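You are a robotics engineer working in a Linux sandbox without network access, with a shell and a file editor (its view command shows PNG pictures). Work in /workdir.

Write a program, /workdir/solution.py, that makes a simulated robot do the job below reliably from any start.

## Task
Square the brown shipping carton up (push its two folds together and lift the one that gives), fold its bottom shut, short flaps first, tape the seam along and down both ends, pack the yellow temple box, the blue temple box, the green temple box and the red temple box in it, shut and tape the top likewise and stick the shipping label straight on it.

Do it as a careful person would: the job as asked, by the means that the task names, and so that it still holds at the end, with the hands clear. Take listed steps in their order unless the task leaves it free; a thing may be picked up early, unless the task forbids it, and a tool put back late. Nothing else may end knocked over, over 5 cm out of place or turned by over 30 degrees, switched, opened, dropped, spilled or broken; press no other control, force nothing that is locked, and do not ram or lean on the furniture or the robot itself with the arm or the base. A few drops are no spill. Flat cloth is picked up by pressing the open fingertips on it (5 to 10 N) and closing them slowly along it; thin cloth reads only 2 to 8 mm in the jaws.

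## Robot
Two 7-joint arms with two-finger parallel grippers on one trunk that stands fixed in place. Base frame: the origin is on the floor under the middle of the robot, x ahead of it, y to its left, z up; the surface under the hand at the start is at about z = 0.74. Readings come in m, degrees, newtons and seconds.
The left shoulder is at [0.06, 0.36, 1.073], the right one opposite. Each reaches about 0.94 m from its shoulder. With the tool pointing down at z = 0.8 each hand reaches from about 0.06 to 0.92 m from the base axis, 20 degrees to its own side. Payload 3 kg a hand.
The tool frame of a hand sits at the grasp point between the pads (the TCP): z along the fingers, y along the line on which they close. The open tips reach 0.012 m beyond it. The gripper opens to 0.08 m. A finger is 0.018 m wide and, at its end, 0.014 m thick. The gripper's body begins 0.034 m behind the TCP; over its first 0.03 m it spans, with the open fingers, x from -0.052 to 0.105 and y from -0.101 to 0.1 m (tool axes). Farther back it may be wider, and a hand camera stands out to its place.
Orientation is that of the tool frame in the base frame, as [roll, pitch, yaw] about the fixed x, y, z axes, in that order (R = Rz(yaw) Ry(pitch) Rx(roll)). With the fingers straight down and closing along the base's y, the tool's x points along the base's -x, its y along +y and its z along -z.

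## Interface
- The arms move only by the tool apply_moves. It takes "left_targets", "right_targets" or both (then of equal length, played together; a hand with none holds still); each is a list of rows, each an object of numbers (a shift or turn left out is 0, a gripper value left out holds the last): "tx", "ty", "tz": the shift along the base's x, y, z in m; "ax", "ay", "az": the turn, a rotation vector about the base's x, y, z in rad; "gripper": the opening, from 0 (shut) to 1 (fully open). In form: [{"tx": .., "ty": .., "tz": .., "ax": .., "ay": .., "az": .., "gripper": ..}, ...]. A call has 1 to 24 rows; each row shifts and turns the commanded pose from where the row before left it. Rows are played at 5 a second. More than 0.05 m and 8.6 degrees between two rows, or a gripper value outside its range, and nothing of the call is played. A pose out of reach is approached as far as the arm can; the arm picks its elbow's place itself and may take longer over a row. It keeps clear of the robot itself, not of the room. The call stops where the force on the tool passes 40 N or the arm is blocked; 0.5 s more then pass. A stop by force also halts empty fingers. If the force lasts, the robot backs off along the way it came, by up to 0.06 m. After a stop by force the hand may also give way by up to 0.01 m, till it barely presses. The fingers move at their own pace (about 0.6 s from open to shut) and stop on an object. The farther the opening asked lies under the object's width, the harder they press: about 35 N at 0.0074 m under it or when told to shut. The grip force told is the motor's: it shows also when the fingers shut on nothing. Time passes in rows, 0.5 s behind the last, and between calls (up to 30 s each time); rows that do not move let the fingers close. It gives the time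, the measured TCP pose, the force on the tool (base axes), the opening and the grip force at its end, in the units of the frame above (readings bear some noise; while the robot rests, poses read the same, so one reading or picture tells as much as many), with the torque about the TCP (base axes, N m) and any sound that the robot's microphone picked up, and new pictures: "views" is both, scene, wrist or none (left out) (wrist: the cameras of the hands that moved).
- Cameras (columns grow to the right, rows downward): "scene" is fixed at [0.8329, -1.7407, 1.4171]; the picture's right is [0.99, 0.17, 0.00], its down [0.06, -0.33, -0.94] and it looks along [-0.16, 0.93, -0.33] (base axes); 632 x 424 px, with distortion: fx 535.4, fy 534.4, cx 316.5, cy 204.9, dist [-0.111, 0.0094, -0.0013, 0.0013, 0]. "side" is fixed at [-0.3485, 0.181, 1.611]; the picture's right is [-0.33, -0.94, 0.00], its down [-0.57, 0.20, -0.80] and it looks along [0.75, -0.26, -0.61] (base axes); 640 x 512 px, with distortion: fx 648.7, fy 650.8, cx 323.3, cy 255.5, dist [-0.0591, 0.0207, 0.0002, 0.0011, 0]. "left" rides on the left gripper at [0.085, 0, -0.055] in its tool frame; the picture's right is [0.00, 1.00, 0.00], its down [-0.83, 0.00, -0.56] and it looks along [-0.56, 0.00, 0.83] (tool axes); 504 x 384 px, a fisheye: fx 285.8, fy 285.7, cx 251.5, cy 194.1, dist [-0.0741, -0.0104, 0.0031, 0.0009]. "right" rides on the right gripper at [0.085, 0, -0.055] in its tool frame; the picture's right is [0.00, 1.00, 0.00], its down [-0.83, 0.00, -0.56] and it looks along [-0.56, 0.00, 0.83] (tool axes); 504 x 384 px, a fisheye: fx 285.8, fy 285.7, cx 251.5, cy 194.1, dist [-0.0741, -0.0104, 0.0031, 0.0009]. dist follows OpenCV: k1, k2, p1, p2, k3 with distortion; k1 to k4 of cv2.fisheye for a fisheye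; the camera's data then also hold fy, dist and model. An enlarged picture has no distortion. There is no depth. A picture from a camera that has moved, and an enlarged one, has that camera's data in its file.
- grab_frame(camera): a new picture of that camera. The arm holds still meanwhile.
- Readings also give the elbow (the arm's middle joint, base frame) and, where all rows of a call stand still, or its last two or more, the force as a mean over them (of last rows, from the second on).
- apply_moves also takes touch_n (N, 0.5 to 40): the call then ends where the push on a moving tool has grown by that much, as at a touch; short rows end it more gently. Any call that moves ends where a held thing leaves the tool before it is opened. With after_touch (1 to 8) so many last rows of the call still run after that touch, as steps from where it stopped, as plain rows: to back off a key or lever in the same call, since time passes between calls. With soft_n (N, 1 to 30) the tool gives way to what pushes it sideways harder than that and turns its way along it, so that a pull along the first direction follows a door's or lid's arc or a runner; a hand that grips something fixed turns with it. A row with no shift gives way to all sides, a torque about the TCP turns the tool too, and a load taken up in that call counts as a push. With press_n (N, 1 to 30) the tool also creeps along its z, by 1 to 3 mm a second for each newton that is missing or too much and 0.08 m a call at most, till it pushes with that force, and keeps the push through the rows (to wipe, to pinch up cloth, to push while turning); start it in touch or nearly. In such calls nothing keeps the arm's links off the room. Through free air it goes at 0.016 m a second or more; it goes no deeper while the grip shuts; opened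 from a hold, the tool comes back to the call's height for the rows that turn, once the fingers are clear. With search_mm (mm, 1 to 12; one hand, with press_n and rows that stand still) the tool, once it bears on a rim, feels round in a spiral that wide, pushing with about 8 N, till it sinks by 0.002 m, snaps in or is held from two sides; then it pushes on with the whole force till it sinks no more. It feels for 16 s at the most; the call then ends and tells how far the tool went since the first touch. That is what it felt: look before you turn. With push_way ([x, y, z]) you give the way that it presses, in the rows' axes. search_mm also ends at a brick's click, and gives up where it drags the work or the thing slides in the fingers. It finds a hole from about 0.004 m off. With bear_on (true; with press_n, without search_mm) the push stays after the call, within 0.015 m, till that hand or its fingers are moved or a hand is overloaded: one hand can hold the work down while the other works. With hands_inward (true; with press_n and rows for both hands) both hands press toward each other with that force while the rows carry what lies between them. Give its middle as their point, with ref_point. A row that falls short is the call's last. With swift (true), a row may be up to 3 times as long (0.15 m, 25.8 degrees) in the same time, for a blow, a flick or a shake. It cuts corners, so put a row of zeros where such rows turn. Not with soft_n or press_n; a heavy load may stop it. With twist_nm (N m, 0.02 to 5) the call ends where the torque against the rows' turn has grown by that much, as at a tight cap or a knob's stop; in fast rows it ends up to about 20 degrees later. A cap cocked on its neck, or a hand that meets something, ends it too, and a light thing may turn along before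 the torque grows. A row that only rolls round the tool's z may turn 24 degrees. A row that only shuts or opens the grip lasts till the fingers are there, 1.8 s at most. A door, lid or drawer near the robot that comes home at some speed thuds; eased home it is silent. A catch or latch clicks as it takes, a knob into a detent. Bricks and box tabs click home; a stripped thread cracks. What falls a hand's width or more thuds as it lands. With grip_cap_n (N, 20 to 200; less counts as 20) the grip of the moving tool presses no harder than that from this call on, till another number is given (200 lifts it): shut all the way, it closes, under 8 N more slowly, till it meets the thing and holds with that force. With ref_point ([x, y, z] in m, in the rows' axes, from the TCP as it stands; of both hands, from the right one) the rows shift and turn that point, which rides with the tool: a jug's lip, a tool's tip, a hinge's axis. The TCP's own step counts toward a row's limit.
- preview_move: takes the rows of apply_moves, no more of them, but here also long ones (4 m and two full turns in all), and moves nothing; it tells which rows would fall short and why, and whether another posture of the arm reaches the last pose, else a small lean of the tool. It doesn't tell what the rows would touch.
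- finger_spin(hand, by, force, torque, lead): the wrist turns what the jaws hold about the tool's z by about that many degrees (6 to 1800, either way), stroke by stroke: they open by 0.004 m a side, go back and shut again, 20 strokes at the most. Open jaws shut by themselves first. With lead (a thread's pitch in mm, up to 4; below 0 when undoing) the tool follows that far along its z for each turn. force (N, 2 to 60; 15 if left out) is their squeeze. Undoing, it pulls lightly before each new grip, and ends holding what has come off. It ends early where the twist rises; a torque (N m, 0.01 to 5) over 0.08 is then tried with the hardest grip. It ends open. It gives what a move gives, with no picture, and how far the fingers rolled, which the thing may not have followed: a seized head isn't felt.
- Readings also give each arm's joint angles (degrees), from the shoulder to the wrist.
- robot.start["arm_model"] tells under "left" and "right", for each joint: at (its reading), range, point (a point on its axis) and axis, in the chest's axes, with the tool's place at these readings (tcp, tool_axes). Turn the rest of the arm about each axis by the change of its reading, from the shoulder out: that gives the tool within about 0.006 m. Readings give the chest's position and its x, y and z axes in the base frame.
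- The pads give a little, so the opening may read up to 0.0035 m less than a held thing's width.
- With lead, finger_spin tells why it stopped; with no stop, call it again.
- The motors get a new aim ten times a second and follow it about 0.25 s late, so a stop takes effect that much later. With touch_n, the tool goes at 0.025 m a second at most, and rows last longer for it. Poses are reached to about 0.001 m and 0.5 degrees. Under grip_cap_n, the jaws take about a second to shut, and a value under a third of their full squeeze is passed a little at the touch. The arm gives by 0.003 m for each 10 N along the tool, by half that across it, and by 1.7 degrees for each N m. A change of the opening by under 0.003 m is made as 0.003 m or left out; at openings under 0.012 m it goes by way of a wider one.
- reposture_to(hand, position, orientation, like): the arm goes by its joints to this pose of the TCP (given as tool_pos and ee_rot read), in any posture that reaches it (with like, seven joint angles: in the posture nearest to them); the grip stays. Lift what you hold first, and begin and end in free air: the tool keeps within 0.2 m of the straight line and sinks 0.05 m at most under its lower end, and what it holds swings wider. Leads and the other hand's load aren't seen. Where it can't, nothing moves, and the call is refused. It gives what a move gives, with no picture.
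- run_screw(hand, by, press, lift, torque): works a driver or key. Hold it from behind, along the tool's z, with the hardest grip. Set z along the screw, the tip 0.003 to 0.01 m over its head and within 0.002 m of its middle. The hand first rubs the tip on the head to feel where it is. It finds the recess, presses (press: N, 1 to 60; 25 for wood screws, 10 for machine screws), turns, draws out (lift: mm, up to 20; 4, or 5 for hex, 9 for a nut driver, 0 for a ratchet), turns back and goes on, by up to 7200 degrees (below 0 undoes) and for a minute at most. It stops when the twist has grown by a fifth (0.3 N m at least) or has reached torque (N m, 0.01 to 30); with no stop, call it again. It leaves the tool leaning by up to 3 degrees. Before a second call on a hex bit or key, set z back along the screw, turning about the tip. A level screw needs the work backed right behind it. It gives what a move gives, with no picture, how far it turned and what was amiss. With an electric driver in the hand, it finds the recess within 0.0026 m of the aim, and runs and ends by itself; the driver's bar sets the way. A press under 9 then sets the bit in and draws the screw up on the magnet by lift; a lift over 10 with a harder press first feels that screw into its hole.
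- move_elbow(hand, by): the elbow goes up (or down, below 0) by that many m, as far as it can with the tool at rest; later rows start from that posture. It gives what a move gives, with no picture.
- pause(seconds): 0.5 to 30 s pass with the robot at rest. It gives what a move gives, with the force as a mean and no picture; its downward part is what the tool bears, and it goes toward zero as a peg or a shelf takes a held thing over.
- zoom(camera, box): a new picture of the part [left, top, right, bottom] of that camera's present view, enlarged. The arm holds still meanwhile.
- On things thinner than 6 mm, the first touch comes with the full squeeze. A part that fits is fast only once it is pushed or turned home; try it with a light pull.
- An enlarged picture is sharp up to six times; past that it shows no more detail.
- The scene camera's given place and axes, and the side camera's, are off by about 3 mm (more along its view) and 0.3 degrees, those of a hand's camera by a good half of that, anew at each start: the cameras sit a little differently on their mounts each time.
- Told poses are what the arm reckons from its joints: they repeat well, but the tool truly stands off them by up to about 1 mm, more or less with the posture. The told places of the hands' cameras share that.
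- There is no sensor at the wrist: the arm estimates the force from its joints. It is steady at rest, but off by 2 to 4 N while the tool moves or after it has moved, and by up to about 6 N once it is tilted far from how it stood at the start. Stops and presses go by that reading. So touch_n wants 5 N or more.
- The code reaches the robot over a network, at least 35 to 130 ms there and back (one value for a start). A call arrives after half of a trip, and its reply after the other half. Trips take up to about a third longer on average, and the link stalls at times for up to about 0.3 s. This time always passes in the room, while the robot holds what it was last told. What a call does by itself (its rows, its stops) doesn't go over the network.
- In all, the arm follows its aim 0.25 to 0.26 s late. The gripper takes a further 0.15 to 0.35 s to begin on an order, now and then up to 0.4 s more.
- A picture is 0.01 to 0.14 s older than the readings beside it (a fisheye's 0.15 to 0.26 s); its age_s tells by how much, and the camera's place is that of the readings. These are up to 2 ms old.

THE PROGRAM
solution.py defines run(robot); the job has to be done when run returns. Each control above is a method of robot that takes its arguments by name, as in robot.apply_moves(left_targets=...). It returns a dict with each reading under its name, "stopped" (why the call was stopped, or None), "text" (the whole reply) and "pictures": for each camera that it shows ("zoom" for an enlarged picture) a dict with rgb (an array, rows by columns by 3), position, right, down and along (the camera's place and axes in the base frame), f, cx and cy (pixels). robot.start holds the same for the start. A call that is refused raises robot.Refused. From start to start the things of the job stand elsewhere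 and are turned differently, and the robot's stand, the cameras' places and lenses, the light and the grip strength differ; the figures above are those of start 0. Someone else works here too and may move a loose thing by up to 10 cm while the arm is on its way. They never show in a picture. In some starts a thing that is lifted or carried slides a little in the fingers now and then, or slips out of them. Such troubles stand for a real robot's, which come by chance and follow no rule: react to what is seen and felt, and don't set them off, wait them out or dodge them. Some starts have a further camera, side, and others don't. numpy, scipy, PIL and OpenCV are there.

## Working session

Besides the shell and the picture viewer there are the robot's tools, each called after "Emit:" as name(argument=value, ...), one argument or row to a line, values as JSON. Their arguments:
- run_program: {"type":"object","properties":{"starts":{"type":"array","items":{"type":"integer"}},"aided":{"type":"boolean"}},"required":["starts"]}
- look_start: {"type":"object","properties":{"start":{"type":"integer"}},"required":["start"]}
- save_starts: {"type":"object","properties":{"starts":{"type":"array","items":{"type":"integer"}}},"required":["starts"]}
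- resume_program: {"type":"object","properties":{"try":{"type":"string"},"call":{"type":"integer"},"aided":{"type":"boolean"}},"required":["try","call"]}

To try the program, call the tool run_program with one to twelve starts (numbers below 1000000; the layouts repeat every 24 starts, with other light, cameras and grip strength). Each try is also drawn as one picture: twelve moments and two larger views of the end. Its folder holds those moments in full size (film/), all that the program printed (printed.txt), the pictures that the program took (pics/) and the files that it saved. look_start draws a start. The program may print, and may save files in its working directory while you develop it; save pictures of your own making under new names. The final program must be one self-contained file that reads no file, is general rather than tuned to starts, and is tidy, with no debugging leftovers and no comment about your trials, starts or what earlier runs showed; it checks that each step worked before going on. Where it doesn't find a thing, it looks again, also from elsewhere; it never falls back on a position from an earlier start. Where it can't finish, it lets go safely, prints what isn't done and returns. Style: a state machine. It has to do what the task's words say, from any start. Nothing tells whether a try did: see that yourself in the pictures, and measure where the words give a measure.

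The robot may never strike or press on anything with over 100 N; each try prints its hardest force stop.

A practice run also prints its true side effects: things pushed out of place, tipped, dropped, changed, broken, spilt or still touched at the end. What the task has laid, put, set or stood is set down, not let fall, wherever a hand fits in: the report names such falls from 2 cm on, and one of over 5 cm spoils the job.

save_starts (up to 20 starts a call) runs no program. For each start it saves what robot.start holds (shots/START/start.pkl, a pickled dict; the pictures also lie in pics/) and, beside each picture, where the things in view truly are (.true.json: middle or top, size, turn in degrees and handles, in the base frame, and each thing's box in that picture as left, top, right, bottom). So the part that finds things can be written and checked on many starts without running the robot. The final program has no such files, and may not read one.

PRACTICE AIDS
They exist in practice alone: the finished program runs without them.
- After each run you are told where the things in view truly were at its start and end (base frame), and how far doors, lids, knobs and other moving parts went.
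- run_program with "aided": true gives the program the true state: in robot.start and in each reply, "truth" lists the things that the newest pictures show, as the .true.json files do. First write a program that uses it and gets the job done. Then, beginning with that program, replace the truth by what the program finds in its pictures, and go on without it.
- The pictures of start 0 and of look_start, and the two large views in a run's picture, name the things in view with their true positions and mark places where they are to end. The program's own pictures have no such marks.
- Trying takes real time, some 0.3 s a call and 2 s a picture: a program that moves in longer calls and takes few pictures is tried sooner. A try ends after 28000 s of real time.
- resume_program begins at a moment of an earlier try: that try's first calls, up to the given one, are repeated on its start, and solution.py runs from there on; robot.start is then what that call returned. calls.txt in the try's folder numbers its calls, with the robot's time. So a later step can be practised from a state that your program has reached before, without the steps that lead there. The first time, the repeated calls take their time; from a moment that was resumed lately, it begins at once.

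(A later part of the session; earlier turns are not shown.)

View /tmp/m.png

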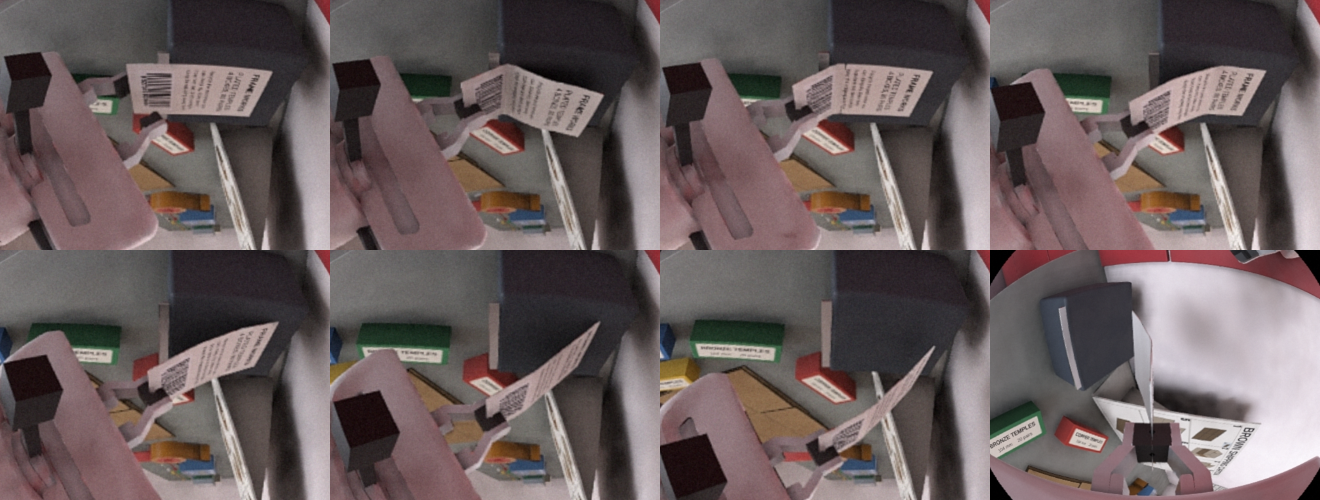

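```bash
cd /workdir; ls; ls src dev; wc -l src/*; cat build.sh; cat dev/tail.py; cat dev/exp.py
```

```text
__pycache__
build.sh
dev
pics
runs
shots
solution.py
src
start0
dev:
__pycache__
col.py
exp.py
f1.py
f2.py
f3.py
f4.py
f5.py
g1.py
g10.py
g2.py
g3.py
g4.py
g5.py
g6.py
g7.py
g8.py
g9.py
k1.py
k2.py
k3.py
k4.py
kin.py
l1.py
l2.py
last.sh
lay.pkl
lay.py
lib0.py
m.png
mock.py
mos.py
ov1.py
ov2.py
p1.py
plan.py
q1.py
t1.py
t2.py
tab.py
tab2.py
tab3.py
tab4.py
tail.py
top.py
v1.py
v2.py
vb.py
vs.py
vt.py
w1.py
w2.py
x.txt

src:
10_geometry.py
20_models.py
30_vision.py
40_arms.py
50_job.py
60_tape.py
70_pack.py
80_label.py
90_run.py
  133 src/10_geometry.py
  151 src/20_models.py
  272 src/30_vision.py
  109 src/40_arms.py
  297 src/50_job.py
  206 src/60_tape.py
  315 src/70_pack.py
   16 src/80_label.py
    5 src/90_run.py
 1504 total
#!/bin/bash
# build.sh [resume_try call] ; env STOP, START ; FINAL=1 for the clean file
cd /workdir; cat src/[1-9]*.py > solution.py
if [ -z "$FINAL" ]; then
  cat dev/tail.py >> solution.py
  R=""; if [ -n "$1" ]; then R=$(ls /workdir/runs/$1*/st_$(printf %03d $2)_*.pkl | tail -1); fi
  echo "RESUME='$R'; STOP='$STOP'; START='$START'; QUIET=bool('$Q')" >> solution.py; echo "resume=$R"
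  [ -f dev/exp.py ] && cat dev/exp.py >> solution.py
fi
python3 -m py_compile solution.py && wc -l solution.py


# ======== DEV ========
import pickle, os, glob, time, traceback, sys
np.set_printoptions(precision=3, suppress=True, linewidth=200)
_fit = fit; LOG = [0]
def fit(sights, model, *a, **k):
    r = _fit(sights, model, *a, **k); ims = []
    for v, w in sights:
        im = np.dstack([w * 100 + 128] * 3).astype(np.uint8); im[~v.shown] = (90, 60, 60)
        cs, _ = cv2.findContours(v.outline(model(r[0])), cv2.RETR_LIST, cv2.CHAIN_APPROX_NONE); cv2.drawContours(im, cs, -1, (0, 0, 255), 1)
        cv2.putText(im, f'{r[1]:.2f}', (5, 25), 0, 0.8, (0, 255, 255), 2); ims.append(im)
    LOG.append(r[1]); cv2.imwrite(f'fit_{D.n:03d}_{len(LOG):03d}.jpg', np.hstack(ims)); return r
class D: heard = ''; n = 0; truth = {}; job = None
class Proxy:
    def __init__(s, r): s._r = r; s.start = r.start; s.Refused = r.Refused
    def __getattr__(s, k):
        def f(**a):
            r = getattr(s._r, k)(**a); D.n += 1; D.heard += ' ' + (r.get('heard') or '')
            for t in r.get('truth') or []: D.truth[t['name'].replace('brown shipping ', '')] = dict(t, n=D.n)
            D.log.write(f"{D.n} {k} t={r.get('t')} " + ' '.join(f"{h[0]}{mm(r[h + '_tool_pos'])} F{mm(r[h + '_ft_force'], 1)} w{r[h + '_width'] * 1000:.1f} q{mm(r[h + '_joint angles'], 1)}" for h in SHOULDER if h + '_width' in r and (h + '_targets' in a or a.get('hand') == h)) + f" {r.get('heard') or ''} {r.get('stopped') or ''} {' '.join(l for l in r.get('text', '').splitlines() if 'out of reach' in l)} | {joints()} {cart() if D.job and D.job.carton else ''}\n"); D.log.flush()
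            return r
        return f
def mm(x, k=1000): return '[' + ' '.join(f'{a * k:.0f}' for a in x) + ']'
def joints():
    o = ''
    for n, t in sorted(D.truth.items()):
        if 'now' in t and abs(t['now']) > 1.5 and 'back wall' not in n and 'right wall' not in n and t['n'] >= D.n - 2:
            w = n.split()[1:]; o += {'back': 'K'}.get(w[0], w[0][0].upper()) + w[1][0] + f"{t['now']:.0f} "
    return o
def rep(tag='', hands=('left', 'right'), pic=None, jt=True):
    j = D.job; a = j.arms
    if pic: a.call('grab_frame', camera=pic)
    K = j.carton.pose if j.carton else j.flat or Pose()
    print(' ', D.n, tag, joints() if jt else '', ' '.join(f"{h[0]}{mm(K.local(a.pose(h).p))} F{mm(a.force(h) @ K.R, 1)} w{a.opening(h) * 1000:.0f} e{np.linalg.norm(a.pose(h).p - a.target[h].p) * 1000:.0f}" for h in hands), flush=True)
_see = Job.see_carton
def see(s, *a, **k):
    old = s.carton
    try: return _see(s, *a, **k)
    finally:
        c = s.carton; o = f"  {D.n} see d{mm(old.pose.local(c.pose.p)[:2])} y{c.pose.yaw:.1f} sh{c.shear:.0f} fl{mm(c.flaps, 1)} s{LOG[-1]:.2f}"
        t = D.truth.get('carton')
        if t and t['n'] >= D.n - 2:
            b = vec(cos(c.shear), sin(c.shear), 0) * SHORT / 2 + Y * BOARD / 2; p = c.pose.local(t['centre'])
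            o += f" err{mm((p - b * np.sign(p[1]))[:2])} {wrap(t['yaw'] - c.pose.yaw, 180):.1f} " + joints()
        print(o, flush=True)
Job.see_carton = see
_seel = Job.see_lying
def seel(s, *a, **k):
    old = s.flat
    try: return _seel(s, *a, **k)
    finally:
        t = D.truth.get('carton'); print(f"  {D.n} lying d{mm(old.local(s.flat.p)[:2])} sh{s.shear:.0f} s{LOG[-1]:.2f}", f"err{mm(s.flat.local(t['centre'])[:2])} {t['yaw'] - s.flat.yaw:.1f} " + joints() if t else '', flush=True)
Job.see_lying = seel
def dev_job(robot):
    D.log = open('log.txt', 'w'); robot = Proxy(robot); state = 'survey'
    if RESUME:
        D.n, state, d, ad = pickle.load(open(RESUME, 'rb'))
        def thaw(x):
            if isinstance(x, tuple) and len(x) == 3 and isinstance(x[0], str) and x[0] == 'obj':
                o = object.__new__(globals()[x[1]]); o.__dict__.update(thaw(x[2])); return o
            return {k: thaw(v) for k, v in x.items()} if isinstance(x, dict) else [thaw(v) for v in x] if isinstance(x, list) else x
        robot.start = dict(robot.start, pictures={h: {'rgb': np.ones((384, 504, 3))} for h in SHOULDER})
        job = Job(robot); job.__dict__.update(thaw(d)); now = job.arms.now; job.arms.__dict__.update(thaw(ad)); job.arms.now.update(now)
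    else: job = Job(robot)
    for h in SHOULDER:
        if np.linalg.norm(job.arms.pose(h).p - job.arms.target[h].p) > 0.02: job.arms.settle(h)
    D.job = job; return job, START or state
def save(job, state):
    def freeze(x):
        if isinstance(x, (Pose, Block, Carton)): return ('obj', type(x).__name__, freeze(x.__dict__))
        return {k: freeze(v) for k, v in x.items() if k not in ('pictures', 'truth')} if isinstance(x, dict) else [freeze(v) for v in x] if isinstance(x, list) else x
    pickle.dump((D.n, state, freeze({k: v for k, v in job.__dict__.items() if k != 'arms'}), freeze({k: v for k, v in job.arms.__dict__.items() if k != 'robot'})), open(f'st_{D.n:03d}_{state}.pkl', 'wb'))
QUIET = False; _print = print
def print(*a, **k):
    line = ' '.join(map(str, a)); open('out.txt', 'a').write(line + '\n')
    if not QUIET or 'TROUBLE' in line or ' end ' in line: _print(line[:260] if QUIET else line, flush=True)
def run(robot):
    job, state = dev_job(robot); t0 = time.time(); first = True
    while state and hasattr(job, state) and (first or state != STOP):
        save(job, state); print(D.n, state, f"t={job.arms.now['t']:.0f} real={time.time() - t0:.0f}", flush=True); first = False
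        try: state = getattr(job, state)()
        except Trouble as e:
            print(D.n, 'TROUBLE', str(e)[:300], [f'{f.name}:{f.lineno}' for f in traceback.extract_tb(sys.exc_info()[2])[1:]]); rep()
            D.trouble = getattr(D, 'trouble', 0) + 1
            if state not in RECOVERY or D.trouble > 3: return
            state = RECOVERY[state]
    save(job, state); print(D.n, 'end', state, f"real={time.time() - t0:.0f}")
def zoom_at(cam, P, half=60):
    sys.path.insert(0,'/workdir/dev'); import lib0
    a=D.job.arms; pic=a.call('grab_frame',camera=cam)['pictures'][cam] if cam not in D.__dict__ else getattr(D,cam); setattr(D,cam,pic) if cam in('scene','side') else None
    u,v=lib0.project(pic,P)[0]; H,W=pic['rgb'].shape[:2]; hv=half*H/W
    u=np.clip(u,half,W-half); v=np.clip(v,hv,H-hv); a.call('zoom',camera=cam,box=[int(u-half),int(v-hv),int(u+half),int(v+hv)])
_sg = Job.see_gun
def sg(s):
    g = _sg(s); t = D.truth.get('red tape gun'); h = s.gun_home
    print(f"  {D.n} gun y{g.yaw:.0f} moved{mm(g(GUN_MIDDLE) - h(GUN_MIDDLE))} slack{slack('right', g @ GUN_GRIP) * 1000:.0f} s{LOG[-1]:.2f}", f"err{mm(g.local(t['handles'][0]))} {t['yaw'] - g.yaw:.0f}" if t and t['n'] >= D.n - 1 else '', flush=True); return g
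Job.see_gun = sg
_sh = Job.see_gun_in_hand
def sh(s):
    try: _sh(s)
    finally:
        g = s.arms.pose('right') @ s.grip.inverse(); t = D.truth.get('red tape gun')
        print(f"  {D.n} inhand d{mm(s.grip.p - GUN_GRIP.p)} piv{np.degrees(turn_between(GUN_GRIP, s.grip)[1]):.1f} s{LOG[-1]:.2f} w{s.arms.opening('right') * 1000:.1f} grip{s.arms.now['right_gripper_force']:.0f}", f"err h{mm(g.local(t['handles'][0]))} c{mm(g.local(t['centre']) - GUN_MIDDLE)}" if t and t['n'] >= D.n - 1 else '', flush=True)
Job.see_gun_in_hand = sh
def cart():
    c = D.job.carton; t = D.truth.get('carton')
    if not t or t['n'] < D.n - 2: return ''
    b = Y * (SHORT + BOARD) / 2; p = c.pose.local(t['centre'])
    return f"cart{mm((p - b * np.sign(p[1]))[:2])} {wrap(t['yaw'] - c.pose.yaw, 180):.1f}"
_lt = Job.lay_tape
def lt(s, *st):
    n = D.n; D.heard = ''
    try: return _lt(s, *st)
    finally:
        a = s.arms; K = s.carton.pose; r = s.grip.local(ROLLER)
        print(f"  {n}-{D.n} lay {st[0][0]*1000:.0f}..{st[-1][0]*1000:.0f} depth{s.depth*1000:.1f} w{a.opening('right')*1000:.1f} q{mm(a.joints('right'), 1)} {cart()} {''.join(w[0] for w in D.heard.split())}", flush=True)
Job.lay_tape = lt
_sb = Job.see_boxes
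def sb(s, shot, reach):
    r = _sb(s, shot, reach); o = ''
    for c in r:
        t = D.truth.get(c + ' temple box'); b = s.boxes[c]
        o += f" {c[0]}{'N' * int(b.high[2] > 0.04)}" + (f"{mm(b.pose.local(t['centre'])[:2])}{wrap(t['yaw'] - b.pose.yaw, 180):.0f}" if t and t['n'] >= D.n - 1 else '')
    print(f"  {D.n} boxes{o}", flush=True); return r
Job.see_boxes = sb
_hb = Job.see_held_box
def hb(s, shot, c):
    try: return _hb(s, shot, c)
    finally:
        t = D.truth.get(c + ' temple box'); h = s.held
        print(f"  {D.n} held c{mm(h.pose(0, 0, h.high[2] / 2))} tilt{np.degrees(np.arcsin(h.pose.R[0, 2])):.0f} s{LOG[-1]:.2f} w{s.arms.opening('right') * 1000:.0f}", f"true{mm(s.arms.pose('right').local(t['centre']))}" if t and t['n'] >= D.n - 1 else '', flush=True)
Job.see_held_box = hb
_li = Job.look_inside
def li(s):
    r = _li(s); K = s.carton.pose
    print(f"  {D.n} inside", ' '.join(c[0] + mm(v) for c, v in r.items()), '| true', ' '.join(f"{c[0]}{mm(K.local(t['centre']))}{wrap(t['yaw'] - K.yaw - 90, 180):.0f}" for c in r for t in [D.truth.get(c + ' temple box')] if t and t['n'] >= D.n - 1), flush=True); return r
Job.look_inside = li
def lab(tag):
    j = D.job; a = j.arms; a.shot('left'); t = D.truth.get('shipping label'); H = a.pose('right')
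    print(D.n, tag, 'L', mm(L0.local(t['centre'])), t['yaw'], t['tilt'], mm(np.array(t['foot_top_z']) - L0.p[2]), 'inhand', mm(H.local(t['centre'])), 'tcp', mm(L0.local(H.p)), 'F', mm(a.force('right') @ L0.R, 1), f"w{a.opening('right')*1000:.1f}", mm(a.joints('right'), 1), a.listen().split(), t['n'] - D.n)
def open_tube(s):
    global L0
    a = s.arms; s.park('left'); L0 = s.see_label(); lab('seen')
    a.fly(left=looking_at(L0(-0.03, 0, 0.02), 0.24, aim(L0.yaw - 90, 40)))
    a.reposture('right', s.pinching_label(-0.06, 0.07), (-30, 25, 35, 120, 95, 36, -60))
    a.move(right=[s.pinching_label(-0.035, 0.003), s.pinching_label()], step=0.012); lab('at')
    a.grip(right=0); lab('shut')
    for x, z in ((0.002, 0.01), (0.008, 0.025), (0.014, 0.04), (0.02, 0.06), (0.02, 0.09), (-0.02, 0.12)):
        a.move(right=s.pinching_label(x, z), step=0.004, rest=1); lab(f'{x} {z}')
    a.shot('right'); return None
Job.open_tube = open_tube
```

```bash
cd /workdir; cat src/10_geometry.py src/20_models.py
```

```text
"""Erect, tape, pack, seal and label a shipping carton with two arms.

The job is a state machine (class Job). Everything is found with the hand cameras, by fitting
the outlines of simple solid models to the colours in the pictures. Units: m, degrees, N.
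"""
import collections
import functools
import itertools
import re

import cv2
import numpy as np
from scipy.spatial.transform import Rotation

TABLE_Z = 0.74
SHOULDER = {"left": np.array([0.06, 0.36, 1.073]), "right": np.array([0.06, -0.36, 1.073])}
OTHER = {"left": "right", "right": "left"}


class Trouble(Exception):
    """A step did not go as it should."""


# ---------------------------------------------------------------- geometry

X, Y, Z = EYE = np.eye(3)


def vec(*values):
    return np.array(values, float)


def unit(v):
    return v / np.linalg.norm(v)


def sin(degrees):
    return np.sin(np.radians(degrees))


def cos(degrees):
    return np.cos(np.radians(degrees))


def bearing(v):
    return np.degrees(np.arctan2(v[1], v[0]))


def wrap(angle, period=360):
    return (angle + period / 2) % period - period / 2


def rot(axis, degrees):
    k = np.array([[0, -axis[2], axis[1]], [axis[2], 0, -axis[0]], [-axis[1], axis[0], 0]])
    return EYE + sin(degrees) * k + (1 - cos(degrees)) * k @ k


def aim(yaw, pitch=0, roll=0):
    """Tool axes: fingers down, leaning by pitch toward yaw and by roll to the left of it.
    The hand camera is on the side away from yaw."""
    return rot(Z, yaw) @ rot(Y, -pitch) @ rot(X, roll) @ np.diag([-1.0, 1.0, -1.0])


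class Pose:
    """A place and an orientation. Called with local coordinates, it gives the parent's."""

    def __init__(self, p=(0, 0, 0), R=EYE):
        self.p, self.R = np.array(p, float), R

    def __call__(self, *point):
        return np.asarray(point if len(point) == 3 else point[0], float) @ self.R.T + self.p

    def __matmul__(self, inner):
        return Pose(self(inner.p), self.R @ inner.R)

    def local(self, points):
        return (np.asarray(points) - self.p) @ self.R

    def inverse(self):
        return Pose(-self.p @ self.R, self.R.T)

    def at(self, x, y, z, R=EYE, point=(0, 0, 0)):
        """The pose with the local axes R whose own `point` lies at the local place x, y, z."""
        return self @ Pose(vec(x, y, z) - R @ point, R)

    def moved(self, shift):
        return Pose(self.p + shift, self.R)

    @property
    def yaw(self):
        return bearing(self.R[:, 0])


def on_table(x, y, yaw, height=0.0):
    return Pose((x, y, TABLE_Z + height), rot(Z, yaw))


def turn_between(a, b):
    return Rotation.from_matrix(b.R @ a.R.T).as_rotvec()


def between(a, b, share):
    return Pose(a.p + share * (b.p - a.p), Rotation.from_rotvec(share * turn_between(a, b)).as_matrix() @ a.R)


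CORNERS = np.array(list(itertools.product((0, 1), repeat=3)))


class Block:
    """A cuboid from low to high in the axes of a pose."""

    def __init__(self, pose, low, high):
        self.pose, self.low, self.high = pose, np.array(low, float), np.array(high, float)

    def corners(self):
        return self.pose(self.low + CORNERS * (self.high - self.low))

    def distance(self, points):
        """Signed distance of the nearest of the points; below 0 is inside."""
        p = self.pose.local(points)
        d = np.maximum(self.low - p, p - self.high)
        return (np.linalg.norm(np.maximum(d, 0), axis=1) + np.minimum(d.max(axis=1), 0)).min()

    def skin(self, spacing=0.012):
        counts = np.ceil((self.high - self.low) / spacing).astype(int) + 1
        grid = np.array(list(itertools.product(*[np.linspace(0, 1, n) for n in counts])))
        return self.pose(self.low + grid[((grid == 0) | (grid == 1)).any(axis=1)] * (self.high - self.low))


def cylinder(pose, x, y, radius, half):
    return pose([(x + radius * cos(a), y + radius * sin(a), z) for a in range(0, 360, 15) for z in (-half, half)])


# ---------------------------------------------------------------- models

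TIP = vec(0, 0, 0.012)             # the end of the fingers, in tool axes
HEEL = vec(0.009, 0, 0.012)        # its edge on the camera's side
TOE = vec(-0.009, 0, 0.012)        # its other edge
FINGER = 0.0135                    # a fingertip's thickness
CAMERA = vec(0.085, 0, -0.055)
STROKE = 0.08


def hand_blocks(pose, opening):
    blocks = [Block(pose, (-0.03, -0.101, -0.107), (0.03, 0.101, -0.035)),
              Block(pose, (-0.052, -0.03, -0.081), (-0.03, 0.03, -0.044)),
              Block(pose, (0.03, -0.015, -0.083), (0.112, 0.015, -0.048)),
              Block(pose, (-0.045, -0.045, -0.26), (0.045, 0.045, -0.107))]
    for side in (pose, pose.at(0, 0, 0, rot(Z, 180))):
        blocks += [Block(side, (-0.009, opening / 2, -0.012), (0.009, opening / 2 + FINGER, 0.012)),
                   Block(side, (-0.009, opening / 2, -0.035), (0.009, opening / 2 + 0.026, -0.012))]
    return blocks


@functools.cache
def hand_skin(opening):
    return np.vstack([block.skin() for block in hand_blocks(Pose(), opening)])


def slack(hand, pose):
    """How much farther the arm could stretch toward this pose of its tool."""
    flange = pose(0, 0, -0.207) - SHOULDER[hand]
    along = flange @ pose.R[:, 2]
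    return 0.70 - np.hypot(along, np.sqrt(max(flange @ flange - along ** 2, 0)) - 0.088)


def wrist_spin(pose):
    """How far the right hand, fingers down, is turned from the middle of its wrist's range."""
    return wrap(bearing(-pose.R[:, 0]) - bearing(pose.p - SHOULDER["right"]) - 45)


def within_reach(hand, pose, margin=0.015):
    """The pose, drawn toward the shoulder as far as the arm needs it."""
    return pose.moved(unit((SHOULDER[hand] - pose.p) * (1, 1, 0)) * max(margin - slack(hand, pose), 0))


def looking_at(target, distance, R):
    """The tool pose with the axes R whose camera has the target amid its free view."""
    return Pose(target - R @ (CAMERA + distance * vec(-sin(20), 0, cos(20))), R)


def clearance(points, obstacles):
    return min(block.distance(points) for block in obstacles)


# The carton's axes: x along the seam to the right, y away from the robot, z up.
LONG, SHORT = 0.240, 0.170         # inside
WALL, FLAP, BOARD = 0.101, 0.086, 0.0035
INSET = 0.004                      # the short flaps' creases lie this far inside the long ones'
AXIS = 0.075                       # the carton is turned over about an axis this far from its bottom


def tube(pose, shear=90, upper=(0, 0, 0, 0), lower=(0, 0, 0, 0)):
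    """The carton's boards around a pose in the middle of its walls. The flaps' angles count
    inward from straight and are listed for the near, right, far and left wall."""
    a, b = X * LONG / 2, vec(cos(shear), sin(shear), 0) * SHORT / 2
    ring = [-a - b, a - b, a + b, -a + b]
    boards = []
    for i in range(4):
        start, side = ring[i], ring[(i + 1) % 4] - ring[i]
        wall = pose.at(*start, rot(Z, bearing(side)))
        length, half = np.linalg.norm(side), WALL / 2 - INSET * (i % 2)
        boards.append(Block(wall, (0, -BOARD, -half), (length, 0, half)))
        for sign, fold in ((1, upper[i]), (-1, lower[i])):
            crease = wall.at(0, -BOARD / 2, sign * half, rot(X, 90 - sign * (90 + fold)))
            boards.append(Block(crease, (0.002, -BOARD / 2, 0), (length - 0.002, BOARD / 2, FLAP)))
    return boards


def lying_carton(pose, shear):
    """The carton on its long wall, whose middle is the pose, with the bottom flaps to the robot."""
    return tube(pose.at(SHORT / 2 * cos(shear), 0, BOARD + SHORT / 2 * sin(shear), rot(X, 90)), shear)


class Carton:
    """The standing carton: on its top flaps with the bottom up, or upright on its shut bottom."""

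    def __init__(self, pose, upright, shear=90, flaps=(0, 0, 0, 0)):
        self.pose, self.upright, self.shear, self.flaps = pose, upright, shear, np.array(flaps, float)
        self.waist = WALL / 2 + (BOARD if upright else FLAP)
        self.crease = self.waist + WALL / 2
        self.top = self.crease + BOARD / 2

    def boards(self):
        return tube(self.pose.at(0, 0, self.waist), self.shear, self.flaps, [90 * self.upright] * 4)


BOX = vec(0.116, 0.042, 0.034)
BOX_POSTURES = (BOX, BOX[[0, 2, 1]])
PACKING_PITCH = -7                 # leaning so, the hand fits the carton and its wrist clears the flaps
PACKING_ORDER = ("yellow", "blue", "green", "red")


def box_block(pose, size=BOX):
    return Block(pose, size * (-0.5, -0.5, 0), size * (0.5, 0.5, 1))


def box_grip(block, end=0, offset=0.002, pitch=PACKING_PITCH):
    return block.pose.at(0, 0, 0, rot(Z, end)).at(offset, 0, block.high[2] - 0.006, aim(0, pitch))


# The tape gun's axes: x along the handle toward the head, z up as it lies; from the handle's middle.
GUN_HEIGHT = 0.029
ROLLER, ROLLER_RADIUS = vec(0.235, -0.0325, 0), 0.012
GUN_MIDDLE = vec(0.094, 0.018, 0)
GUN_PIVOT = vec(0.16, 0.03, 0)     # it turns about this point when its handle is pushed sideways
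GUN_GRIP = Pose((0.045, 0, 0.004), aim(180, -29))    # here the handle's end bears on the hand's body
ROLLER_BITE = 0.0033               # pressed this far, the arm's give bears on the roller with about 6 N
END = LONG / 2 + BOARD             # the seam's ends


def gun_shapes(pose):
    return [Block(pose, (-0.06, -0.011, -0.016), (0.065, 0.011, 0.016)).corners(),
            cylinder(pose, 0.130, 0.027, 0.0535, 0.024)]


def gun_red_shapes(pose):
    """The rounded handle and the face of the roll's hub."""
    rounding = [(0.0619 + 0.0077 * cos(t), side * (0.0032 + 0.0077 * cos(t)), 0.0051 + 0.0077 * sin(t))
                for t in (0, 30, 60, 90) for side in (-1, 1)]
    return [pose(rounding + [(-0.06, y, z) for _, y, z in rounding]),
            cylinder(pose.at(0, 0, 0.0229), 0.1315, 0.0268, 0.0364, 0)]


def gun_blocks(pose):
    return [Block(pose, (-0.06, -0.011, -0.03), (0.08, 0.011, 0.016)),
            Block(pose, (0.075, -0.045, -0.03), (0.25, 0.081, 0.028))]


LABEL = vec(0.114, 0.076, 0.0)
FEEDER_TOP = 0.075
PEEL_EDGE = 0.033                  # from the label's middle to the edge that its free end overhangs


def feeder_blocks(label):
    """The feeder and the label on it. The label's x runs along it, away from the free end."""
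    return [Block(label, (-0.035, -0.06, -FEEDER_TOP), (0.085, 0.06, 0.002)),
            Block(label, -LABEL / 2 - Z * 0.004, LABEL / 2 + Z * 0.002)]


def corners_of(blocks):
    return [block.corners() for block in blocks]
```

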